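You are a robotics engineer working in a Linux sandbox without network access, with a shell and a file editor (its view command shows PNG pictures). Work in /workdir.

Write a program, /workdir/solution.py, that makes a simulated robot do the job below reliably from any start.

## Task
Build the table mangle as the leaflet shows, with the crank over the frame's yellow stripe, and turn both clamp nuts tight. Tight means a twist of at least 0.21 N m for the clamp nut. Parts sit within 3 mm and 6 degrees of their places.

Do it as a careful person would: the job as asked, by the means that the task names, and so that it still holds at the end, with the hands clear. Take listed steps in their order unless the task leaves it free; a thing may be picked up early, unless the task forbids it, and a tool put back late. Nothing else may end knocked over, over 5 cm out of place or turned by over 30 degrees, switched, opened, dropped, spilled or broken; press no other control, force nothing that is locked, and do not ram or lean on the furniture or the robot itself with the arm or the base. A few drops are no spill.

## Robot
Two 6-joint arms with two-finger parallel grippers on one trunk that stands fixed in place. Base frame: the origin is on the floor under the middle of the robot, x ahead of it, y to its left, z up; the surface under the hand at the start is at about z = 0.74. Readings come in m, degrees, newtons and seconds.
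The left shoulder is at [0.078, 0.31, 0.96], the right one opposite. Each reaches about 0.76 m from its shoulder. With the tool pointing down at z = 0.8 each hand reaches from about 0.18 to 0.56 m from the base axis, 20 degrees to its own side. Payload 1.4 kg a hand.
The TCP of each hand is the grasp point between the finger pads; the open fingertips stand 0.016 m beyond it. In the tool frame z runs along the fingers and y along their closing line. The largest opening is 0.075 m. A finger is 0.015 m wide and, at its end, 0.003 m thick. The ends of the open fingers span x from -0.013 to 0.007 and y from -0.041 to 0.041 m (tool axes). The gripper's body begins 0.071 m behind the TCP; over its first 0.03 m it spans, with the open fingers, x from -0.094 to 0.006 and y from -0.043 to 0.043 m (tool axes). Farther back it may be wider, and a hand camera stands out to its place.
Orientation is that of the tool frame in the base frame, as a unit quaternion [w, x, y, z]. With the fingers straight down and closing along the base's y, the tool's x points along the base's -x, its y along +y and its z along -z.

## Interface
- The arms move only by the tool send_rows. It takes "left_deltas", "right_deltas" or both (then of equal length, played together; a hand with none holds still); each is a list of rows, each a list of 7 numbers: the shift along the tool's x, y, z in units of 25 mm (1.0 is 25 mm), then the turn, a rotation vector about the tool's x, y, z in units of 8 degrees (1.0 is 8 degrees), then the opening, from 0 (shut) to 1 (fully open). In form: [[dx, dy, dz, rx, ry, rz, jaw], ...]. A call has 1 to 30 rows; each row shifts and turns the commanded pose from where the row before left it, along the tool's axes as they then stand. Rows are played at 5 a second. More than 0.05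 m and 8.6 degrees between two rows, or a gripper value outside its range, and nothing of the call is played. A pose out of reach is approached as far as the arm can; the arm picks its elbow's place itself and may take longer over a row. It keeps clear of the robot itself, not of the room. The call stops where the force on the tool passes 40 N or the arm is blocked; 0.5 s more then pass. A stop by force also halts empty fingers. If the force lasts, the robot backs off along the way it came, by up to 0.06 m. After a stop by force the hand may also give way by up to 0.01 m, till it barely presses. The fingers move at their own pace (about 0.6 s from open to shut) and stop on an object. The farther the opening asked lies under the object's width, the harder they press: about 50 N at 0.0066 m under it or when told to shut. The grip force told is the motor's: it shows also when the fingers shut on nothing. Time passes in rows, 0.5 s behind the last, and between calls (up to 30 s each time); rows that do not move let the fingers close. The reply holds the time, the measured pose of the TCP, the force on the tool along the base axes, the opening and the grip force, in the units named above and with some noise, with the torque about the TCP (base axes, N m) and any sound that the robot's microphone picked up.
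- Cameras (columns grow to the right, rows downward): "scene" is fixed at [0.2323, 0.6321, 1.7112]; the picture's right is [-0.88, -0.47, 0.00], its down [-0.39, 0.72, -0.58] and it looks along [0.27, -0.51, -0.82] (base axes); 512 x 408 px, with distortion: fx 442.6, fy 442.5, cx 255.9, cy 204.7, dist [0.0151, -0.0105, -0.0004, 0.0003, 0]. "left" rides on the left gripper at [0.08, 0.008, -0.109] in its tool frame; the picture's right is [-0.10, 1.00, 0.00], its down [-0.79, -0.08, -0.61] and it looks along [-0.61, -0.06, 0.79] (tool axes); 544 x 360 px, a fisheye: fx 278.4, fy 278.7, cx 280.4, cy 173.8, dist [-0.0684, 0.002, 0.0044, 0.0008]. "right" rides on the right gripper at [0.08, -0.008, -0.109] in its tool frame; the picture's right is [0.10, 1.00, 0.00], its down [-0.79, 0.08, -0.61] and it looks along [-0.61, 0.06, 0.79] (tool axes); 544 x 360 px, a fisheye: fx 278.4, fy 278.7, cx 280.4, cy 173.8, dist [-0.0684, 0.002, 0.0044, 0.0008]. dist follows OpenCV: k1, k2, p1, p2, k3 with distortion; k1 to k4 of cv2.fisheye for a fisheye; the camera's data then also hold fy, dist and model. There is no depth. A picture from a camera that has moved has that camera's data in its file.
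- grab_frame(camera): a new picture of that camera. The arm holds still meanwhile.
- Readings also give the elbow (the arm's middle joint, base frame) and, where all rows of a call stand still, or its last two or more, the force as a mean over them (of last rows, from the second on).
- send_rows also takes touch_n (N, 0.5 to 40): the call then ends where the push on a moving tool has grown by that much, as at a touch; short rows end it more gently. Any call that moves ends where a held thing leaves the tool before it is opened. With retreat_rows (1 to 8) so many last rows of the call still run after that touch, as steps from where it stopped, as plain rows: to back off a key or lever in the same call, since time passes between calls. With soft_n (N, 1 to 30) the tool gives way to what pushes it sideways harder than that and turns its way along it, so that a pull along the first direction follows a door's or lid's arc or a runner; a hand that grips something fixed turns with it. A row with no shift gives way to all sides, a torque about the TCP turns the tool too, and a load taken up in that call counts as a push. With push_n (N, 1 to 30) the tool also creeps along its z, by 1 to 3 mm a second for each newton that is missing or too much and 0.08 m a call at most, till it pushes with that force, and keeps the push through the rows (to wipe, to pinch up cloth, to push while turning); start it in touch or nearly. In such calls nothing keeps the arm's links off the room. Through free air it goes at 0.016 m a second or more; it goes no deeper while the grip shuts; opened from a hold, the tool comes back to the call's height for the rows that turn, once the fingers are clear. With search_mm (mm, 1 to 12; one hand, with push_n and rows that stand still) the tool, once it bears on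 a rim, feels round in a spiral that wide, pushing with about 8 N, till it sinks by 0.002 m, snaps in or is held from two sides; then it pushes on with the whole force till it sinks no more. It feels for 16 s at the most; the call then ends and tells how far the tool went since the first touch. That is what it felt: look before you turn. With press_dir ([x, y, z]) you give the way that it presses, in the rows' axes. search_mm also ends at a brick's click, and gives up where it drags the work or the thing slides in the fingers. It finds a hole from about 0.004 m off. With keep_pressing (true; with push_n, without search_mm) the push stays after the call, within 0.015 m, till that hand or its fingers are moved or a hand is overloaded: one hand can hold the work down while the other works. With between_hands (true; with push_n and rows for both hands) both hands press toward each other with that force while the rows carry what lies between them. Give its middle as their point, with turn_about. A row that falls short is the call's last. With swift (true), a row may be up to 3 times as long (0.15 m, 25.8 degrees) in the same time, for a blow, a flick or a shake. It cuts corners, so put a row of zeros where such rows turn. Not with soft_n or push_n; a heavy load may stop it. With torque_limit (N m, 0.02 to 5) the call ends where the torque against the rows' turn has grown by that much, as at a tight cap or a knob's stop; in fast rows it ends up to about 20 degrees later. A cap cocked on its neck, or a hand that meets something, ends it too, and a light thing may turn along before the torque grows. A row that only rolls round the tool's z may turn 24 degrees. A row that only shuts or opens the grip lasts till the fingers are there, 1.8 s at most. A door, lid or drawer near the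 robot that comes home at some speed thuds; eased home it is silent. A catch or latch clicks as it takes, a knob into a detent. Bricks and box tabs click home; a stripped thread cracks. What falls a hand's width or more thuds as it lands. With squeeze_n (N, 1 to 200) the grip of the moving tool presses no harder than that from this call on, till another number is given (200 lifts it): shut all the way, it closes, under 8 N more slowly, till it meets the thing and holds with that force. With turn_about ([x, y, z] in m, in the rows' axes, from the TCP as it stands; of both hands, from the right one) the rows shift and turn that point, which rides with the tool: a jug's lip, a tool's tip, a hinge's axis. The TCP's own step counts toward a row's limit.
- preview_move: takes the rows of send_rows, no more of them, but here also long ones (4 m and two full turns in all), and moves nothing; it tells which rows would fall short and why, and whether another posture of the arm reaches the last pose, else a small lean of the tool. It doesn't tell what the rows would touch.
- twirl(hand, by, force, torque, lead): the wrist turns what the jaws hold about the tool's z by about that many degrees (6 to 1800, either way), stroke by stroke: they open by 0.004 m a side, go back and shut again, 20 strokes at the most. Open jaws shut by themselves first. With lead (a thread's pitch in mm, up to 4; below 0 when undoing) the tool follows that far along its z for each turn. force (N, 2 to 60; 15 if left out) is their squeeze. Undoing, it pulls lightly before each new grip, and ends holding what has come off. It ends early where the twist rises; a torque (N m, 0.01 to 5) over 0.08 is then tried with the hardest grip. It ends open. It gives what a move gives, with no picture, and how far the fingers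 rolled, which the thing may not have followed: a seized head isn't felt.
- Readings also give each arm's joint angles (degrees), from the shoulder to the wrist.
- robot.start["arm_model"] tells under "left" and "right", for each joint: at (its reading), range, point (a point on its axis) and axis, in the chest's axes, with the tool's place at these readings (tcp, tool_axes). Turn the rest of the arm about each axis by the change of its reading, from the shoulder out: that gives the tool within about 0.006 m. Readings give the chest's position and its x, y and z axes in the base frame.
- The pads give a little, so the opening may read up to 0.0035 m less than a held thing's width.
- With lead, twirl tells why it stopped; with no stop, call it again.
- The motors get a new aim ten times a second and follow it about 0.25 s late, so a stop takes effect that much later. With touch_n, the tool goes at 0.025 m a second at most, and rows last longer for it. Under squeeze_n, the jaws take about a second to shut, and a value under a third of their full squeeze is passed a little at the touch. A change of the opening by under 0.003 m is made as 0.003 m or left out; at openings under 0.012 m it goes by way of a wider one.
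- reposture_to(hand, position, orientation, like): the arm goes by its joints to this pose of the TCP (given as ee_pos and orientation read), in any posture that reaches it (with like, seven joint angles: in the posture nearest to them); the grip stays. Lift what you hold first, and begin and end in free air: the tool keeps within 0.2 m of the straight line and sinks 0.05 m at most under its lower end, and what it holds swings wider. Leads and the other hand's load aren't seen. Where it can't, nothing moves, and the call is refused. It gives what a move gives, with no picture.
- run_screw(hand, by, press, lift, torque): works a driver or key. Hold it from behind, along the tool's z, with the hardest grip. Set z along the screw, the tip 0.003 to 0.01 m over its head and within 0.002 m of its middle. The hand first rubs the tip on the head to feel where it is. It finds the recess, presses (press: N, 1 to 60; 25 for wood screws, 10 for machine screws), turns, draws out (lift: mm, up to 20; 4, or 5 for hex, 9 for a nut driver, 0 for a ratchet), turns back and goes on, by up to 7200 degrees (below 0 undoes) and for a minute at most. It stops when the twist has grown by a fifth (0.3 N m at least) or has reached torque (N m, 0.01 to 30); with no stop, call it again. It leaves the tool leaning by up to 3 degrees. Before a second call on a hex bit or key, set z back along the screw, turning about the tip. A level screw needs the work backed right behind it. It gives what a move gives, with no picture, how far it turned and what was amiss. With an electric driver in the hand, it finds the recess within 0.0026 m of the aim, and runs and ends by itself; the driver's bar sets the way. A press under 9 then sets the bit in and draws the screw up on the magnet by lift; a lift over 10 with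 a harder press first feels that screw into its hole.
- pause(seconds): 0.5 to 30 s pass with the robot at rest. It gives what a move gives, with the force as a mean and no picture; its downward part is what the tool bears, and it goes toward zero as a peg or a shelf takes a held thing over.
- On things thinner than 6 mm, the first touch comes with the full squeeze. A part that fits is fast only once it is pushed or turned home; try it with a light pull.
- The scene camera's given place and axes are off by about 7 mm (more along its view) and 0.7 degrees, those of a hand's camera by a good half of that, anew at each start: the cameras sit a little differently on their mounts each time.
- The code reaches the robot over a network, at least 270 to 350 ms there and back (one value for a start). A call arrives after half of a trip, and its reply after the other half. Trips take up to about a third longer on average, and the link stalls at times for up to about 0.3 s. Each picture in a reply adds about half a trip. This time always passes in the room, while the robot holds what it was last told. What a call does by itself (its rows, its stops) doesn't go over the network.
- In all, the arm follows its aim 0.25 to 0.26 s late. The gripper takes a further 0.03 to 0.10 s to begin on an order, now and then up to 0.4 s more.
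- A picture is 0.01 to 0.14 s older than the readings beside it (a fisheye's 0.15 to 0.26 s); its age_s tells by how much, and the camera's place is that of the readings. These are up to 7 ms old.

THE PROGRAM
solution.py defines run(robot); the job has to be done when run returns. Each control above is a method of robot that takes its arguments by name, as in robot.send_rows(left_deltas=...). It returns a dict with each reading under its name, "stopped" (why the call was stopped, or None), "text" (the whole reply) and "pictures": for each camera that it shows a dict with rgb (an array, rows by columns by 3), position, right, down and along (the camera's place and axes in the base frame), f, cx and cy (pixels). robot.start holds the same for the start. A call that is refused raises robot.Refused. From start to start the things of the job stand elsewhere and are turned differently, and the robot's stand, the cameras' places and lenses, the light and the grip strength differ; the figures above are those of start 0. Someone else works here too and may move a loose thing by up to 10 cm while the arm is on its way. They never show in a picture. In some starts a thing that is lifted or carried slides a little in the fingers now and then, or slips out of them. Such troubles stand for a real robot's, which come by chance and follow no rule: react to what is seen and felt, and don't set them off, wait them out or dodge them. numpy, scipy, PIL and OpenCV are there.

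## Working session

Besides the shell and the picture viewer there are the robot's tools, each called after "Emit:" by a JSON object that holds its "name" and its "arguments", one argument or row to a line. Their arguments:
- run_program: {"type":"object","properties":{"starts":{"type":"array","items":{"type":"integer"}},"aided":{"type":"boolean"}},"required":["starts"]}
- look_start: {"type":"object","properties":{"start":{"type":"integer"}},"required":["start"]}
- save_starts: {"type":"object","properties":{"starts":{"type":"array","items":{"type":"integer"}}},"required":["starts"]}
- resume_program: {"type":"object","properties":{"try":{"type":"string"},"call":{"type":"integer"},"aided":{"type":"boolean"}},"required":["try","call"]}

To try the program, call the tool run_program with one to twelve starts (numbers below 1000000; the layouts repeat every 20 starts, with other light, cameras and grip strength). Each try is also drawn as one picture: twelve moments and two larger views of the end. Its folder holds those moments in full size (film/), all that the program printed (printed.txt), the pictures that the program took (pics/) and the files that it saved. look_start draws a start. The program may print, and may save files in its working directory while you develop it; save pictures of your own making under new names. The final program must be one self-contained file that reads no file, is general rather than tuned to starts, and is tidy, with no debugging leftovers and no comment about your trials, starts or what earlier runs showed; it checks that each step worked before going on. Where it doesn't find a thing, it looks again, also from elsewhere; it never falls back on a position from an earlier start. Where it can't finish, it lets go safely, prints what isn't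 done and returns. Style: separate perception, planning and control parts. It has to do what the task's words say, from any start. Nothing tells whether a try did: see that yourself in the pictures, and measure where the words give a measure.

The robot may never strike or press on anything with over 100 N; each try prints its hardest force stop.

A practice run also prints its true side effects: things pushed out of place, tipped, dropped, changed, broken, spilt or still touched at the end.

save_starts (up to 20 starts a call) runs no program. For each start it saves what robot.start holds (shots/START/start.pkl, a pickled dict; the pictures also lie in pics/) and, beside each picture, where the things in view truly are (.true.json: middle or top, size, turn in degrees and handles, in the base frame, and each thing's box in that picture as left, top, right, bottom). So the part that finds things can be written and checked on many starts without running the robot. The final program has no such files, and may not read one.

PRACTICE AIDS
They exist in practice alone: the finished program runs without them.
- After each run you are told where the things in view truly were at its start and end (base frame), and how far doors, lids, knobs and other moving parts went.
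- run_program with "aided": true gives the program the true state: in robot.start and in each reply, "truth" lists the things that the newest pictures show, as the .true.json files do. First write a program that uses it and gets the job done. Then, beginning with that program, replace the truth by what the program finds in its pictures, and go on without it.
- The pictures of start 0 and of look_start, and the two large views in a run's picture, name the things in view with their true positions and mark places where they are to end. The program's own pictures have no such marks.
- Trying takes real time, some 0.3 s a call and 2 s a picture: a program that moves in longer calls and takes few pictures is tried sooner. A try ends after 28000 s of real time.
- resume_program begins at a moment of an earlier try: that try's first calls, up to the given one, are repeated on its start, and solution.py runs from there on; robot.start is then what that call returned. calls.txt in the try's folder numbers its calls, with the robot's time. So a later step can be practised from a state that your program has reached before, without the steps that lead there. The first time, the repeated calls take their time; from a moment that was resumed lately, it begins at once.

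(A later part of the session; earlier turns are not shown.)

```bash
cd /workdir && cat src/g2_sight.py
```

```text
# ======================================================================================
# Perception: keeping track of the things
# ======================================================================================

SUPPORTS = {RACK: (BOARD,), ROLLER_REST: (CRANK_ROLLER, PRESSURE_ROLLER)}
BULKY = (FRAME, BAR, PAN, PRESSURE_ROLLER, CRANK_ROLLER)
SEARCH_ORDER = (*BULKY, SPRING, NUT, BOARD, BLOCK, *SUPPORTS)
SURE, PLAUSIBLE = 0.85, 0.45
Trial = collections.namedtuple("Trial", "rating kind T cov")


class Sight:
    """Takes pictures and keeps the belief about the arms and the things up to date."""

    def __init__(self, robot, belief, rigs):
        self.robot, self.belief, self.rigs = robot, belief, rigs
        self.things = [Thing(belief, kind) for kind in SEARCH_ORDER for _ in kind.seats or [None]]
        self.frame, self.frame_misses = self.things[0], 0
        self.ground = Ground(np.ones(Ground.CELLS, bool), np.zeros(Ground.CELLS, bool))

    def missing(self):
        """The things of the job whose place isn't known."""
        return [thing for thing in self.things if thing.lost and thing.kind not in SUPPORTS]

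    def look(self, rig, fingers=False):
        """Takes a picture. It is older than its reading, so it is taken anew if the hand was still moving."""
        for _ in range(3):
            picture = Picture(self.robot.grab_frame(camera=rig.side)["pictures"][rig.side])
            picture.rig, picture.reading = rig, picture.T @ inv(rig.mount)
            moved = np.greater(gap(forward(rig.side, rig.joints.q), picture.reading), (3.3 * MM, 0.5)).any()
            rig.follow(picture.reading)
            if not moved:
                break
        picture.hands = {each: (each.shape, each.joints.q) for each in self.rigs}
        return self.place(picture, fingers)

    def place(self, picture, fingers=False):
        """Works out where a hand's picture was taken from, by the frame where that is in view."""
        rig, hand = picture.rig, picture.hands[picture.rig][0]
        rig.follow(picture.reading)
        if fingers:
            fit = Fit(picture, hand, inv(rig.camera.T), rig.hand.doubt(rig.camera), [])
            if fit.score > 0.45:
                self.belief.learn(rig.camera, rig.hand, fit)
        picture.own = [(hand, inv(rig.camera.T))]
        if not self.frame.lost:
            score = self.spot(picture, self.frame, lying(FRAME, self.frame.T, 10, 4))
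            if score is not None:
                self.frame_misses = 0 if score > 0.3 else self.frame_misses + 1
        picture.T = rig.camera.pose()
        return picture

    def others(self, picture, thing):
        """What else the picture shows, with poses in its camera."""
        C = inv(picture.rig.camera.pose())
        hands = [(shape, C @ rig.tool_at(q)) for rig, (shape, q) in picture.hands.items() if rig is not picture.rig]
        return picture.own + hands + [(other.kind.shape, C @ other.pose())
                                      for other in self.things if other is not thing and not other.lost]

    def spot(self, picture, thing, wider=None):
        """Fits a thing where it is believed to be, and learns from that. If the view is good but the fit
        is not, the thing may have shifted by the covariance `wider`.

        Returns the score, or 0 if the thing isn't there, or None if the picture can't tell."""
        camera, others = picture.rig.camera, self.others(picture, thing)
        T, doubt = thing.seen_from(camera)[0], thing.doubt(camera)
        fit = Fit(picture, thing.kind.shape, T, doubt, others)
        least, plenty = (50, 200) if thing is self.frame else (12, 12)
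        good_view = np.sum(Outline(picture, thing.kind.shape, T, others).scale < 4) >= plenty
        if wider is not None and good_view and (fit.score < 0.55 or fit.surprise > 3.5):
            shifted = Fit(picture, thing.kind.shape, T, doubt + wider, others)
            needed = max(0.38, fit.score + 0.1 - 0.03 * max(fit.surprise - 1, 0))
            needed = 0.2 + (needed - 0.2) * max(1, min(fit.count / max(shifted.count, 1), 1.5))
            if shifted.count >= plenty and shifted.score > needed and shifted.surprise < 4:
                thing.loosen(wider)
                fit = shifted
        seen = fit.count >= least and fit.surprise < 5.5 and fit.score > (0.25 if fit.surprise < 3 else 0.35)
        if seen:
            self.belief.learn(camera, thing, fit)
            return fit.score
        return 0 if good_view and (fit.score < 0.18 or thing is self.frame) else None

    def try_out(self, thing, trial, views):
        """Puts a thing as the trial has it and fits it in the views that show it best. Returns how well that goes."""
        probes = apply(trial.T, trial.kind.shape.probes)[None]
        thing.kind = trial.kind
        thing.put(None, trial.T, trial.cov)
        ratings = []
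        for view in sorted(views, key=lambda view: -view.look_up(probes, by_depth=True)[1].sum())[:4]:
            picture = view.picture
            picture.rig.follow(picture.reading)
            score = self.spot(picture, thing) or 0
            ratings.append(score and score + 0.5 * view.agreement(
                thing.kind, thing.seen_from(picture.rig.camera)[0], self.others(picture, thing)))
            if ratings == [0, 0]:
                break
        return np.mean(ratings)

    def cover_known(self, views):
        for view in views:
            view.picture.rig.follow(view.picture.reading)
            view.cover([body for body in self.others(view.picture, None)
                        if all(body[0] is not kind.shape for kind in SUPPORTS)])

    def rate(self, thing, views, trial):
        """A likely pose as it is after fitting, with a better rating."""
        with self.belief.on_trial():
            rating = 0.3 * trial.rating + self.try_out(thing, trial, views)
            rating -= 0.25 * sum(kind is trial.kind and gap(thing.T, T)[0] < 0.03 for kind, T in thing.not_at)
            return trial._replace(rating=rating, T=pose(thing.T[:3, :3], (*thing.T[:2, 3], trial.T[2, 3])))

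    def scope(self, kind):
        """The cells and yaws at which to seek a kind. A support lies square under what it bears."""
        known = [thing for thing in self.things if not thing.lost]
        allowed = Ground.distances(self.ground.table if kind in BULKY else self.ground.bare) > 0.02
        if kind not in SUPPORTS:
            allowed &= ~Ground.footprint([thing.body for thing in known if thing.kind.small])
            return allowed, np.arange(0, 180, 180 if kind.spin == 2 else 15 if kind.small else 2 if kind is BOARD else 4)
        borne = [upright(thing.kind, thing.pose()) for thing in known if thing.kind in SUPPORTS[kind]]
        strips = [np.all(np.abs(apply(inv(T), Ground.places(0))[..., :2]) < (0.012, kind.shape.high[1] - 0.02), -1)
                  for T in borne]
        return allowed & np.any(strips, 0), np.array([heading(T) for T in borne] or [0])

    def guesses(self, kind, views, rank, count):
        """First guesses for a kind that lies level at one of its perches."""
        perch, slack = kind.perches[rank]
        places = likely_places(views, kind, perch * MM, self.ground.table, *self.scope(kind), count)
        return [Trial(rating - rank / 3, kind, T, somewhere_near(kind, slack))
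                for rating, place in places if rating > 0.6 * places[0][0] for T in ways_to_lie(kind, place)]

    def candidates(self, thing, views):
        """Trials for a thing anywhere on the table, the best first."""
        kind, trials, guesses = thing.kind.proper, [], []
        for rank in range(len(kind.perches)):
            trials += [self.rate(thing, views, guess) for guess in self.guesses(kind, views, rank, 2 if kind is FRAME else 4)]
            best = max((trial.rating for trial in trials), default=0)
            if best > SURE:
                break
        if thing.fell_from is not None:
            known = [other.body for other in self.things if not other.lost]
            guesses += [Trial(0.5, kind, T, in_own_axes(kind, np.eye(3), spread(4, np.array([7, 3, 3]))))
                        for T in fallen_poses(views, kind, thing.fell_from, known, 8)]
        if thing.fell_from is not None or best < 0.7:
            guesses += [guess for lie in kind.lies[1:] for guess in self.guesses(lie, views, 0, 2)]
        return sorted(trials + [self.rate(thing, views, guess) for guess in guesses], key=lambda trial: -trial.rating)

    def find(self, thing, views):
        """Searches the whole table for a thing. Returns the poses that call for a closer look."""
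        self.cover_known(views)
        trials = self.candidates(thing, views)
        if not trials:
            return []
        best = trials[0]
        if best.rating > PLAUSIBLE:
            thing.lost = not self.try_out(thing, best, views)
        rivals = [trial.T for trial in trials if trial.rating > best.rating - 0.2 and gap(best.T, trial.T)[0] > 0.06]
        settled = best.rating > SURE and not thing.lost and not (thing.kind.small and thing.fell_from is not None)
        return [] if settled or best.rating < PLAUSIBLE / 2 else [best.T, *rivals[:1]]

    def take_stock(self, pictures):
        """Finds what is missing in the pictures of a survey, and maps the table.

        Returns the parts that are in doubt, each with the poses that it may have."""
        now = {rig: forward(rig.side, rig.joints.q) for rig in self.rigs}
        views, doubts = [View(picture) for picture in pictures], {}
        if self.frame.lost:
            self.find(self.frame, views)
            for picture in pictures + pictures:
                self.place(picture)
        if not self.frame.lost:
            for bulky in (True, False):
                self.chart(views)
                for thing in self.things:
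                    if thing.lost and (thing.kind in BULKY) == bulky:
                        doubts[thing] = self.find(thing, views)
            self.chart(views)
        for rig, T in now.items():
            rig.follow(T)
        return {thing: poses for thing, poses in doubts.items() if poses and thing.kind not in SUPPORTS}

    def chart(self, views):
        self.cover_known(views)
        known = [thing.body for thing in self.things if not thing.lost]
        self.ground = map_ground(views, known, self.frame.T[0, 3] + 0.08)
```

```bash
cd /workdir && cat src/j_job.py | head -340
```

```text
# ======================================================================================
# The job
# ======================================================================================

# Where the left camera looks from, and its tool's yaw and tilt; the right one mirrors them.
SURVEY_VIEWS = [((0.22, 0.30, 1.12), -35, -5), ((0.27, 0.12, 1.11), -10, 0), ((0.33, 0.24, 1.11), -85, -10),
                ((0.44, 0.38, 1.07), -70, 10), ((0.26, 0.30, 1.10), 45, -5), ((0.20, 0.38, 1.12), 0, -10)]
AT_REST = np.array([28, 0, 86, 78, 0, 0.0])
PATIENCE = 7
HAUL_FORCE, RUB_FORCE = 13, 3
RUB_RADII = np.array([1.5, 4.5, 6, 7.5, 9, 10.5, 12]) * MM
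TIGHT = 0.30


def ends_of(kind):
    """The points of a part by which its place is judged."""
    sides = (PAN_EDGE, -PAN_EDGE) if kind is PAN else (0,)
    return np.array([(end * kind.ends, side, 0) for end in BOTH for side in sides])


def seat_tolerance(kind):
    """A part that has missed its seat rests at the height of the entry; one well under that is in."""
    return np.clip((kind.entry - kind.seats[0][2, 3]) / 2, 3.3 * MM, 5 * MM)


class Job:
    def __init__(self, robot):
        belief = Belief()
        self.arms = [Arm(belief, side, robot.start) for side in SIDES]
        self.drive, self.sight = Drive(robot, self.arms), Sight(robot, belief, self.arms)
        self.frame_placed, self.surveys, self.random = False, 0, np.random.default_rng(0)
        self.taken = []

    # ---- what is where ----------------------------------------------------------------

    @property
    def frame(self):
        return self.sight.frame

    def parts(self, *kinds):
        return [thing for thing in self.sight.things if thing.kind.proper in kinds]

    def loose(self):
        """The parts that are still to be fitted, in the leaflet's order."""
        return [part for kind in STEPS for part in self.parts(kind) if part.parent is not self.frame]

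    def room(self, *without):
        bodies = [thing.body for thing in self.sight.things if thing not in without and not thing.lost]
        return Room(self.sight.ground, bodies + [(UNSEEN, np.eye(4))] * self.frame.lost, self.taken)

    def seat_room(self, kind, F):
        """The frame at F with the parts that go in before this kind."""
        before = STEPS[:STEPS.index(kind)]
        return Room(self.sight.ground, [(FRAME.shape, F)] + [(k.shape, F @ seat) for k in before for seat in k.seats])

    def share_out_seats(self, F):
        for kind in STEPS:
            parts = sorted(self.parts(kind), key=lambda part: part.pose()[1, 3])
            for part, seat in zip(parts, sorted(kind.seats, key=lambda seat: (F @ seat)[1, 3] - 0.5 * (F @ seat)[0, 3])):
                part.seat = seat

    # ---- moving about -----------------------------------------------------------------

    def other(self, arm):
        return self.arms[1 - self.arms.index(arm)]

    def nearer_arm(self, T):
        return self.arms[int(T[1, 3] < 0)]

    def room_for(self, arm, *without):
        other = self.other(arm)
        bodies = hand_bodies(other.side, other.hand.pose(), other.opening) + link_bodies(other, other.joints.q)
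        return self.room(arm.held, *without).plus(bodies)

    def path_to(self, arm, H):
        load = arm.held and (arm.held.kind.shape, arm.held.T)
        goal = arm.joints_for(H)
        return joint_room(goal) > 0.5 and plan_path(arm, self.room_for(arm), goal, max(arm.opening, arm.jaw), load)

    def travel(self, arm, H, settle=False):
        """Goes to a pose round whatever is in the way."""
        path = self.path_to(arm, H) or self.withdraw(self.other(arm)) and self.path_to(arm, H)
        if not path:
            raise Setback(f"no way for the {arm.side} arm")
        self.drive.follow(arm, path, settle)

    def withdraw(self, arm):
        """Takes an idle arm out of the way. Returns whether it has moved."""
        rest = arm.tool_at(AT_REST * [SIDES[arm.side], 1, 1, 1, 1, 1])
        path = gap(arm.hand.pose(), rest)[0] > 0.08 and not arm.held and self.path_to(arm, rest)
        if path:
            self.drive.follow(arm, path)
        return bool(path)

    def rise(self, arm, height):
        self.drive.move(arm, arm.line(shift(z=height) @ arm.hand.pose(), 0.012))

    def turn_to(self, arm, thing, skip=0, T=None):
        """Takes a camera to where it has a good view of a thing. Returns whether it got there."""
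        T = thing.pose() if T is None else T
        for H in vantages(arm, thing.kind.shape, T, self.room_for(arm, thing))[skip:skip + 4]:
            path = self.path_to(arm, H)
            if path:
                self.drive.follow(arm, path)
                return True
        return False

    def overview(self):
        """Pictures of the whole table by both hands, from other places each time."""
        pictures = []
        for arm in self.arms:
            self.withdraw(self.other(arm))
            arm.jaw, mirror = 0.05, SIDES[arm.side]
            for (x, y, z), yaw, tilt in SURVEY_VIEWS:
                R = tool_axes(mirror * yaw + self.random.uniform(-12, 12) * bool(self.surveys), tilt)
                path = self.path_to(arm, pose(R, (x, mirror * y, z) - R @ arm.mount[:3, 3]))
                if path:
                    self.drive.follow(arm, path)
                    pictures.append(self.sight.look(arm, fingers=True))
        self.surveys += 1
        return pictures

    def close_ups(self, thing, T):
        """Pictures of a thing, should it be at T, from two places by the nearer hand."""
        arm = self.nearer_arm(T)
        self.withdraw(self.other(arm))
        return [self.sight.look(arm) for skip in (0, 6) if self.turn_to(arm, thing, skip, T)]

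    def survey(self):
        """Looks for whatever is missing, and takes a closer look at what is in doubt."""
        pictures = self.overview()
        for part in self.sight.missing():
            if part.fell_from is not None:
                pictures += self.close_ups(part, shift(z=TABLE + 0.03 - part.fell_from[2, 3]) @ part.fell_from)
        doubts = self.sight.take_stock(pictures)
        for thing, poses in doubts.items():
            pictures += [picture for T in poses for picture in self.close_ups(thing, T)]
        if doubts:
            for thing in doubts:
                thing.lost = True
            self.sight.take_stock(pictures)

    # ---- taking and leaving parts -----------------------------------------------------

    def look_around(self, arm, thing, wider):
        """Looks for a thing from other places than the present one. Returns whether it is there."""
        return any(self.turn_to(arm, thing, skip) and self.sight.spot(self.sight.look(arm), thing, wider)
                   for skip in (0, 5))

    def check_frame(self):
        """Makes sure of where the frame stands, from where there is a good view of it."""
        arm = self.nearer_arm(self.frame.T)
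        self.withdraw(self.other(arm))
        for skip, doubt in ((0, 0), (3, 12)):
            self.frame.loosen(lying(FRAME, self.frame.T, doubt, doubt / 3))
            if self.turn_to(arm, self.frame, skip):
                self.sight.frame_misses = 1
                self.sight.look(arm)
            if not self.sight.frame_misses:
                return
        self.frame.lost = True
        self.frame_placed = any(thing.parent is self.frame for thing in self.sight.things)
        raise Setback("the frame isn't where it was")

    def mind_frame(self, misses=2):
        if self.sight.frame_misses >= misses:
            raise Setback("the frame seems to have moved")

    def take(self, part, transfer):
        kind, before, arm, planned = part.kind, part.pose(), transfer.rig, transfer.take
        hold = inv(upright(kind, before)) @ planned
        part.tried.append((arm, transfer.hold))
        self.withdraw(self.other(arm))
        arm.jaw, arm.hold = kind.width + PLAY_TO_TAKE, transfer.hold
        self.travel(arm, shift(z=HOVER) @ planned, settle=True)
        if not self.sight.spot(self.sight.look(arm), part, lying(kind, before, 6, 6)):
            part.lost = not self.look_around(arm, part, lying(kind, before, 8, 8))
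            if part.lost:
                raise Setback(f"a {kind.name} isn't where it was")
            self.travel(arm, shift(z=HOVER) @ planned, settle=True)
        H = upright(kind, part.pose()) @ hold
        if np.any(np.greater(gap(H, planned), (0.008, 10))):
            raise Setback(f"a {kind.name} has moved")
        self.drive.move(arm, arm.line(H, 0.006, shift(z=HOVER) @ H), settle=True)
        self.drive.align(arm, H, np.zeros((1, 3)), 1.3 * MM)
        if gap(arm.hand.pose(), H)[0] > 4 * MM:
            raise Setback(f"the fingers didn't get round a {kind.name}")
        self.drive.set_jaws({arm: 0.0}, squeeze_n=kind.squeeze)
        if arm.opening < kind.width / 2:
            part.lost = True
            part.not_at.append((kind, part.pose()))
        if abs(arm.opening - kind.width + MM) > 4 * MM:
            raise Setback(f"the fingers didn't close on a {kind.name}")
        part.hand_over(arm.hand, np.zeros((6, 6)))
        part.T[1, 3], part.fell_from = 0, None
        part.loosen(self.grip_doubt(part, 0.6, 1.5))
        arm.held = part
        self.rise(arm, HOVER)
        self.check_held(arm)

    @staticmethod
    def grip_doubt(part, millimetres, degrees):
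        return in_own_axes(part.kind, part.T[:3, :3].T, spread(millimetres, degrees))

    def check_held(self, arm, watcher=None, strict=True):
        """Sees how the part sits in the fingers."""
        part = arm.held
        part.loosen(self.grip_doubt(part, 0.25, 0.3))
        if not arm.holds():
            raise Setback(f"a {part.kind.name} slipped out")
        for eye in (arm, watcher) if watcher else (arm,):
            score = self.sight.spot(self.sight.look(eye), part, self.grip_doubt(part, 4, 7))
            if score == 0 and strict and eye is arm:
                raise Setback(f"a {part.kind.name} has shifted in the fingers")

    def let_go(self, arm, parent, rise):
        part = arm.held
        self.drive.relax(arm)
        arm.held = None
        self.drive.set_jaws({arm: part.kind.width + PLAY_TO_LEAVE})
        T = part.pose()
        part.put(parent, inv(parent.pose()) @ T if parent else T,
                 in_own_axes(part.kind, np.eye(3), spread(1.5, np.array([2, 1, 1]) if part.kind.ends > 0.05 else 2.5)))
        self.rise(arm, rise)

    def set_down(self, arm, transfer):
        """Leaves the part on the table."""
        part, spot = arm.held, transfer.site.T
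        self.travel(arm, shift(z=HOVER) @ transfer.leave)
        self.check_held(arm, strict=False)
        T = seated(part.kind, transfer.leave @ part.T, spot)
        T[2, 3] += TABLE - apply(T, part.kind.shape.corners)[:, 2].min()
        self.lower(arm, T @ inv(part.T))
        if part.pose()[2, 3] - T[2, 3] > 6 * MM and len(self.taken) < 6:
            self.taken.append((part.kind.shape, T))
            self.rise(arm, HOVER)
            raise Setback(f"something lies where a {part.kind.name} was to be set down")
        self.let_go(arm, None, HOVER)
        part.kind, T = settled(part.kind, part.pose())
        part.put(None, T, lying(part.kind, T, 2, 3))
        if not self.sight.spot(self.sight.look(arm), part, lying(part.kind, T, 6, 8)):
            part.lost, part.fell_from = True, T

    def put_aside(self, arm):
        """Leaves what the hand holds on the nearest free spot."""
        part = arm.held
        transfer = way_down(arm, part.kind, arm.hold, self.room(part), part.pose()[:3, 3])
        if not transfer:
            raise Setback(f"no place for a {part.kind.name}")
        self.withdraw(self.other(arm))
        self.set_down(arm, transfer)

    def lower(self, arm, H):
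        """Goes straight down to H, and a little further so that the part bears lightly."""
        height = arm.hand.pose()[2, 3] - H[2, 3]
        qs = arm.line(shift(z=-3 * MM) @ H, 0.004, shift(z=height) @ H)
        bearing = np.clip(np.arange(len(qs))[::-1] / 3, 0, 1)
        orders = [arm.order_for(q, bearing=share) for q, share in zip(qs, bearing)]
        self.drive.bear(arm, dithered(orders) + fading(orders[-1], 8, 2.0))

    def rest_on(self, arm, top):
        """Sets the part down lightly on what it meets at about the tool's pose `top`."""
        touch, press = arm.order_for(arm.aim(shift(z=-1.5 * MM) @ top)), arm.order_for(arm.aim(top), -RUB_FORCE * UP)
        self.drive.bear(arm, [*np.linspace(arm.order, touch, 4)[1:], *dithered(np.linspace(touch, press, 5)[1:]),
                              *fading(press, 3, 2.0)])

    def rub(self, arm, top, radii, settle=False):
        """Rubs the part round on what it rests on. Friction keeps it well inside the ordered radii."""
        middle, push, spiral = (top @ arm.held.T)[:3, 3], -RUB_FORCE * UP, []
        for radius, angle in zip(np.linspace(*radii, 12), np.arange(12) * 30 + radii[0] / MM * 240):
            sway = pose(rz(radius / 0.0065 * math.sin(math.radians(1.6 * angle))), radius * rz(angle)[0] + middle)
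            spiral.append(arm.order_for(arm.aim(sway @ shift(*-middle) @ top), push))
        self.drive.bear(arm, dithered(spiral) + (fading(arm.order_for(arm.aim(top), push), 6, 2.0) if settle else []))

    def slide_down(self, arm, H):
        """Lowers a part that has entered its seat to H, in stages. Returns False where it catches."""
        def height():
            return arm.hand.pose()[2, 3] - H[2, 3]

        for stage in np.linspace(height(), 3 * MM, int((height() + 0.02) / 0.03) + 1)[1:]:
            qs = arm.line(shift(z=stage) @ H, 0.003, shift(z=height()) @ H)
            self.drive.bear(arm, dithered([arm.order_for(q) for q in qs]) + fading(arm.order_for(qs[-1]), 6, 2.0))
            if height() > stage + 6 * MM:
                self.rub(arm, shift(z=stage) @ H, (4 * MM, 3 * MM), settle=True)
            if height() > stage + 6 * MM:
                return False
        self.rest_on(arm, H)
        self.rub(arm, H, (4 * MM, 3 * MM), settle=True)
        return True

    def offset_from_seat(self, part):
        """How far each end of the part is from its place: sideways and upward."""
        T = inv(self.frame.pose()) @ part.pose()
        miss = apply(T, ends_of(part.kind)) - apply(seated(part.kind, T, part.seat), ends_of(part.kind))
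        return np.linalg.norm(miss[:, :2], axis=1).max(), miss[:, 2].max()

    def bring_over(self, arm, transfer, watcher):
        """Lines the part up just above where it goes in. Returns the tool's pose with it seated."""
        part, kind = arm.held, arm.held.kind
        for tolerance in (1.2 * MM, 2.5 * MM, 2.5 * MM):
            self.check_held(arm, watcher)
            self.mind_frame()
            H = seated(kind, transfer.leave @ part.T, self.frame.pose() @ part.seat) @ inv(part.T)
            over = shift(z=kind.entry - part.seat[2, 3] + 3.5 * MM) @ H
            if not self.drive.align(arm, over, apply(part.T, ends_of(kind)), tolerance):
                break
        return H

    def feel_in(self, arm, H):
        """Rubs the part on the rim of its seat and follows it down. Returns whether it went in."""
        part = arm.held
        ends, rim = apply(part.T, ends_of(part.kind)), shift(z=part.kind.entry - part.seat[2, 3]) @ H
        self.rest_on(arm, rim)
        for radii in (*zip(RUB_RADII, RUB_RADII[1:]), (RUB_RADII[-1], 3 * MM), None):
            miss = apply(arm.hand.pose(), ends) - apply(rim, ends)
            if np.linalg.norm(miss[:, :2], axis=1).max() > 9 * MM:
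                break
            if miss[:, 2].max() < -2.5 * MM and miss[:, 2].mean() < -3.5 * MM:
                return self.slide_down(arm, shift(*miss.mean(0) * [0.6, 0.6, 0]) @ H)
            if radii:
                self.rub(arm, rim, radii)
        return False

    def lean_on(self, arm, H, force):
        """Pushes sideways from H, bearing down a little. Returns where the held part comes to rest."""
        order = arm.order_for(arm.aim(H), force - RUB_FORCE * UP)
        self.drive.bear(arm, dithered(np.linspace(arm.order, order, 7)[1:]) + fading(order, 6, 2.0))
        return arm.held.pose()[:3, 3]

    def lay_in(self, arm, transfer):
        """Sets the pan's near edge into the recess, centres it there by feel and lets it tip in."""
        pan, F = arm.held, self.frame.pose()
        along, inward = F[:3, 0], F[:3, 1] * np.sign(F[0, 1])
        self.travel(arm, shift(z=transfer.site.rise) @ transfer.leave, settle=True)
        self.check_held(arm)
        self.mind_frame()
        H = shift(*7 * MM * inward) @ seated(PAN, transfer.leave @ pan.T, transfer.site.T) @ inv(pan.T)
        self.drive.align(arm, shift(z=9 * MM) @ H, apply(pan.T, ends_of(PAN)), 2.5 * MM)
        self.rest_on(arm, H)
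        if arm.hand.pose()[2, 3] - H[2, 3] > 7.5 * MM:
```

```bash
cd /workdir && cat src/j_job.py | tail -n +341
```

```text
            raise Setback("the drip pan rests on something")
        stops = [self.lean_on(arm, shift(*way * 6 * MM * along) @ H, way * 5 * along) @ along for way in (1, -1, 1)]
        middle = np.mean(stops[1:]) - (H @ pan.T)[:3, 3] @ along
        if not 2 * MM < stops[2] - stops[1] < 13 * MM:
            raise Setback("the drip pan doesn't go in")
        H = shift(*middle * along) @ H
        self.drive.move(arm, arm.line(shift(z=2.5 * MM) @ H, 0.003), settle=True)
        H = shift(*-7 * MM * inward) @ H
        if not any((self.lean_on(arm, H, -force * inward) - (H @ pan.T)[:3, 3]) @ inward < 0.5 * MM for force in (4, 6, 8)):
            raise Setback("the drip pan doesn't come up to its rim")
        self.drive.relax(arm)
        arm.held = None
        self.drive.set_jaws({arm: FULL_OPENING})
        pan.put(self.frame, pan.seat, lying(PAN, pan.seat, 1.5, 1))
        self.rise(arm, 0.04)

    def insert(self, arm, transfer):
        """Lowers the part into its seat. If a long one catches, the other hand comes to watch."""
        part, kind = arm.held, arm.held.kind
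        above, watcher = shift(z=transfer.site.rise) @ transfer.leave, None
        self.travel(arm, above, settle=True)
        for attempt in range(4):
            if attempt and not kind.small and self.turn_to(self.other(arm), part, skip=attempt - 1):
                watcher = self.other(arm)
            if self.feel_in(arm, self.bring_over(arm, transfer, watcher)):
                self.check_held(arm, watcher)
                sideways, height = self.offset_from_seat(part)
                if sideways < 3.5 * MM and height < kind.drop:
                    return self.let_go(arm, self.frame, transfer.site.rise + 0.015)
            self.frame.loosen(lying(FRAME, self.frame.T, 0.5, 0.2))
            self.drive.move(arm, dithered(arm.line(above, 0.004)), settle=True)
        raise Setback(f"a {kind.name} doesn't go in")

    def confirm(self, arm, part):
        """Sees that a part which was let go sits in its seat. Otherwise it counts as loose again."""
        wider = in_own_axes(part.kind, np.eye(3), spread(4, 4))
        tolerance, against = seat_tolerance(part.kind), 0
        for skip in (None, 0, 5):
            if skip is None or self.turn_to(arm, part, skip):
                picture = self.sight.look(arm)
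                with part.belief.on_trial():
                    score, offset = self.sight.spot(picture, part, wider) or 0, max(self.offset_from_seat(part))
                if offset < tolerance and score > 0.9 * against:
                    return self.sight.spot(picture, part, wider)
                against = max(against, score * (offset > tolerance + 0.5 * MM))
        part.lost, part.fell_from = not self.sight.spot(picture, part, wider), part.pose()
        part.hand_over(None, wider / 16)
        raise Setback(f"a {part.kind.name} doesn't sit in its place")

    # ---- the nuts ---------------------------------------------------------------------

    def round_nut(self, arm, nut, tilt, yaws, push=0.0):
        """Orders that take the tool through these yaws on a nut, which keeps to its stud."""
        centre = apply(self.frame.pose(), [*nut.seat[:2, 3], max(nut.T[2, 3], NUT_HOME) + 4.5 * MM])
        return [arm.order_for(arm.aim(hold_at(centre, tilt, yaw)), -push * UP) for yaw in yaws]

    def grip_nut(self, arm, nut, tilt, yaws, squeeze):
        """Swings the open fingers through the yaws and shuts them on the nut."""
        orders = self.round_nut(arm, nut, tilt, yaws)
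        self.drive.bear(arm, orders + fading(orders[-1], 4, 2.0))
        self.drive.set_jaws({arm: 0.0}, squeeze_n=squeeze)
        if abs(arm.opening - NUT.width) > 3 * MM:
            raise Setback("the fingers didn't close on a clamp nut")

    def leave_nut(self, arm):
        self.drive.relax(arm)
        self.drive.set_jaws({arm: NUT.width + PLAY_TO_TAKE})

    def wrench(self, arm, nut, tilt, yaws, idle):
        """Turns the gripped nut on by small steps. Returns the last yaw and whether it is tight."""
        yaw, twists = yaws[0], [0.0, 0.0]
        while yaw > yaws[-1] and min(twists[-2:]) < TIGHT:
            step = 15 if max(twists[-2:]) < 0.08 else np.clip((TIGHT - twists[-1]) / 0.03, 2, 8)
            yaw = max(yaw - step, yaws[-1])
            self.drive.bear(arm, self.round_nut(arm, nut, tilt, [yaw] * 2, push=1))
            twists.append(self.drive.twist(arm) - idle)
        return yaw, min(twists[-2:]) >= TIGHT

    def tighten(self, nut):
        """Runs a nut down its stud with a light grip, and pulls it tight with a hard one."""
        centre = apply(self.frame.pose(), [*nut.seat[:2, 3], NUT_HOME + 4.5 * MM])
        arm, tilt, yaws = max(((arm, tilt, stroke(arm, centre, tilt, self.room(nut)))
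                               for tilt in (20, 30, 12) for arm in self.arms), key=lambda way: min(len(way[2]), 22))
        if len(yaws) < 8:
            raise Setback("no room to turn a clamp nut")
        self.withdraw(self.other(arm))
        arm.jaw = NUT.width + PLAY_TO_TAKE
        self.travel(arm, hold_at(centre + 0.03 * UP, tilt, yaws[0]), settle=True)
        self.see_nut(arm, nut)
        self.drive.move(arm, arm.line(hold_at(centre + (nut.T[2, 3] - NUT_HOME) * UP, tilt, yaws[0]), 0.006))
        yaw, idle, tight = yaws[0], [0.04], False
        for count in range(1, 12 * 48 // len(yaws)):
            running, nut.stiff = nut.T[2, 3] > NUT_HOME + 1.3 * MM and not nut.stiff, True
            self.grip_nut(arm, nut, tilt, [back for back in yaws[::-1] if back >= yaw], 18 if running else 200)
            if running:
                self.drive.bear(arm, self.round_nut(arm, nut, tilt, yaws[:1] + yaws + yaws[-1:], push=2.5))
                yaw, idle = yaws[-1], idle + [self.drive.twist(arm)]
                nut.stiff = idle[-1] > 0.15
            else:
                yaw, tight = self.wrench(arm, nut, tilt, yaws, np.clip(np.median(idle), 0.02, 0.1))
                nut.stiff = False
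            self.leave_nut(arm)
            nut.T = shift(z=-NUT_PITCH * (yaws[0] - yaw) / 360) @ nut.T
            if tight:
                break
            if count % 5 == 0:
                self.see_nut(arm, nut)
        self.rise(arm, 0.03)
        self.see_nut(arm, nut)
        if not tight or nut.T[2, 3] > NUT_HOME + 3 * MM:
            raise Setback("a clamp nut doesn't run down and get tight")
        nut.tight = True

    def see_nut(self, arm, nut):
        nut.loosen(in_own_axes(NUT, np.eye(3), spread(np.array([0.3, 0.3, 1.0]), 0.3)))
        self.sight.spot(self.sight.look(arm), nut)

    # ---- the frame --------------------------------------------------------------------

    def pull(self, pull):
        """Slides the frame by its wings."""
        arms = list(pull.grips)
        for arm in self.arms:
            self.withdraw(arm)
        for arm, G in pull.grips.items():
            arm.jaw = WING_PLAY
            self.travel(arm, shift(z=HOVER) @ self.frame.pose() @ G, settle=True)
            self.sight.look(arm)
            self.mind_frame(misses=1 if gap(self.frame.pose(), pull.poses[0])[0] < 0.015 else 0)
            self.drive.move(arm, arm.line(self.frame.pose() @ G, 0.005), settle=True)
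        self.drive.set_jaws({arm: 0.0 for arm in arms}, squeeze_n=200)
        if all(abs(arm.opening - 0.0135) < 4 * MM for arm in arms):
            self.haul(pull)
        self.drive.set_jaws({arm: WING_PLAY for arm in arms})
        for arm in arms:
            self.rise(arm, HOVER)
        for arm in arms:
            self.sight.look(arm)
        self.check_frame()

    def haul(self, pull):
        """Pulls back and upward, so that the force passes near the soft joints of the wrists."""
        grips = {arm: inv(self.frame.pose()) @ arm.hand.pose() for arm in pull.grips}
        poses = [T for a, b in zip(pull.poses, pull.poses[1:]) for T in (blend(a, b, 0.5), b)]
        orders = {}
        for arm, G in grips.items():
            ahead = unit(np.gradient([(F @ G)[:3, 3] for F in poses], axis=0))
            qs = [arm.order_for(arm.aim(F @ G), HAUL_FORCE * (way + 0.7 * UP)) for F, way in zip(poses, ahead)]
            orders[arm] = list(np.linspace(arm.order, qs[0], 8)[1:]) + qs + [qs[-1]] * 3
        self.drive.play(orders)
        self.drive.relax(*grips)
        guesses = [arm.hand.pose() @ inv(G) for arm, G in grips.items()]
        T = blend(guesses[0], guesses[-1], 0.5)
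        T = pose(rz(heading(T)), (*T[:2, 3], self.frame.T[2, 3]))
        self.frame.put(None, T, lying(FRAME, T, 6, 3))

    def carry(self, part, transfer):
        self.take(part, transfer)
        self.set_down(transfer.rig, transfer)
        part.tried.pop()
        if part.lost:
            raise Setback(f"a {part.kind.name} isn't where it was set down")

    def clear_the_way(self, pulls, parts):
        """Puts small parts where the frame won't pass and from where they can go straight in.

        Returns a part that is in the way and can't be moved, if there is one."""
        F = pulls[-1].poses[-1] if pulls else self.frame.pose()
        swept = [(FRAME.shape, T) for pull in pulls for T in pull.poses] + [(CRANK_ROOM, F)]
        spare = Ground.distances(~Ground.footprint(swept))
        self.share_out_seats(F)
        for part in sorted(parts, key=lambda part: part.pose()[0, 3]):
            kind, built = part.kind, self.seat_room(part.kind, F)
            later = self.room(part).plus(built.obstacles + [(CRANK_ROOM, F)])
            seat = seat_site(kind, F, part.seat, built)
            straight = direct(self.arms, Site(kind, part.pose(), later), seat)
            in_the_way = Ground.lookup(spare, part.pose()[:2, 3]) < kind.shape.radius + 0.01
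            if in_the_way or not straight or straight.cost > 8:
                source = Site(kind, part.pose(), self.room(part), tried=part.tried)
                route = plan_route(self.arms, source, [seat], later, swept)
                if in_the_way and not route:
                    return part
                for transfer in route[:-1] if route else ():
                    self.carry(part, transfer)
        return None

    def place_frame(self):
        movable = self.parts(BLOCK, SPRING, NUT)
        for _ in range(8):
            pulls = plan_pulls(self.arms, self.frame.pose(), self.room(self.frame, *movable))
            stuck = self.clear_the_way(pulls, movable)
            if stuck:
                movable.remove(stuck)
            elif pulls:
                self.pull(pulls[0])
            else:
                return

    # ---- the steps --------------------------------------------------------------------

    def sources(self, part):
        """Sites for taking a part, with less and less room for the hand."""
        ways = [((), (3, 1.5)), ((), (0, 1.5)), (self.parts(*SUPPORTS), (-3, 0))]
        for without, needs in ways[2:] if separation(*part.body, *self.frame.body, 0.01) < 4 * MM else ways:
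            yield Site(part.kind, part.pose(), self.room(part, *without), needs=np.array(needs) * MM, tried=part.tried)

    def route(self, part, targets):
        for source in self.sources(part):
            route = plan_route(self.arms, source, targets)
            if route:
                return route
        part.lost = True
        raise Setback(f"no way to bring a {part.kind.name}")

    def set_upright(self, part):
        """Takes a fallen part with the tool leaning one way, and leaves it with the tool leaning the other."""
        lie, room, arms = part.kind, self.room(part), [self.nearer_arm(part.pose())]
        sites = (Site(lie, tipped_up(lie, T), room, play=PLAY_TO_LEAVE, needs=(1.5 * MM, 1.5 * MM))
                 for T in ranked(free_spots(lie, room), arms, self.arms, part.pose()[:3, 3])[:400])
        targets = list(itertools.islice((site for site in sites if site.rigs(self.arms)), 12))
        self.carry(part, self.route(part, targets)[0])

    def fit_part(self, part):
        kind = part.kind
        if max(self.offset_from_seat(part)) < seat_tolerance(kind):
            part.hand_over(self.frame, np.zeros((6, 6)))
            return self.confirm(self.nearer_arm(part.pose()), part)
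        for _ in range(4):
            F = self.frame.pose()
            seat = seat_site(kind, F, part.seat, self.seat_room(kind, F), part.tried)
            route = self.route(part, [seat])
            if len(route) == 1:
                arm = route[0].rig
                self.take(part, route[0])
                (self.lay_in if kind is PAN else self.insert)(arm, route[0])
                return self.confirm(arm, part)
            self.carry(part, route[0])
        raise Setback(f"no way to bring a {kind.name}")

    def empty_hands(self):
        for arm in self.arms:
            if arm.held and not arm.holds():
                part, arm.held = arm.held, None
                part.lost, part.fell_from = True, part.pose()
                part.put(None, part.fell_from, spread(50, 30))
            if arm.held:
                self.put_aside(arm)
            elif arm.jaw == 0:
                self.drive.relax(arm)
                self.drive.set_jaws({arm: arm.opening + PLAY_TO_TAKE})

    def next_step(self):
        """Does what comes next on the leaflet. Returns False once nothing is left."""
        self.empty_hands()
        if self.sight.missing():
            self.survey()
            if self.sight.missing():
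                raise Setback("not found: " + ", ".join(thing.kind.name for thing in self.sight.missing()))
        if self.sight.frame_misses:
            self.check_frame()
        for part in self.loose():
            for _ in range(5):
                if part.kind is not part.kind.proper:
                    self.set_upright(part)
            if part.kind is not part.kind.proper:
                raise Setback(f"a {part.kind.name} can't be set upright")
        if not self.frame_placed:
            self.place_frame()
            self.frame_placed = True
        loose, slack = self.loose(), [nut for nut in self.parts(NUT) if not nut.tight]
        if loose:
            self.fit_part(loose[0])
        elif slack:
            self.tighten(slack[0])
        return bool(loose or slack)

    def build(self):
        """Returns what went wrong if the job has to be given up, else None."""
        in_a_row = 0
        while True:
            try:
                if not self.next_step():
                    return None
                in_a_row = 0
            except Setback as setback:
                in_a_row += 1
                if in_a_row == PATIENCE:
                    return setback

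    def stand_clear(self):
        """Leaves what the hands hold, if need be on what is right below, and takes them away."""
        with contextlib.suppress(Setback):
            self.empty_hands()
        for arm in self.arms:
            with contextlib.suppress(Setback):
                if arm.held:
                    H = arm.hand.pose()
                    height = apply(arm.held.pose(), arm.held.kind.shape.corners)[:, 2].min() - TABLE
                    self.drive.play({arm: [arm.order_for(q) for q in arm.line(shift(z=-height) @ H, 0.005)]}, touch_n=8)
                    self.let_go(arm, None, HOVER)
        for arm in self.arms:
            with contextlib.suppress(Setback):
                self.withdraw(arm)

    def left_undone(self):
        return ([f"a {part.kind.name} isn't fitted" for part in self.loose()] +
                ["a clamp nut isn't tight" for nut in self.parts(NUT) if not nut.tight])


def run(robot):
    job = Job(robot)
    trouble = job.build()
    job.stand_clear()
    if trouble:
        print(f"Given up, since {trouble}. Not done: {'; '.join(job.left_undone())}.")
    else:
        print("The mangle is built and both clamp nuts are tight.")
```

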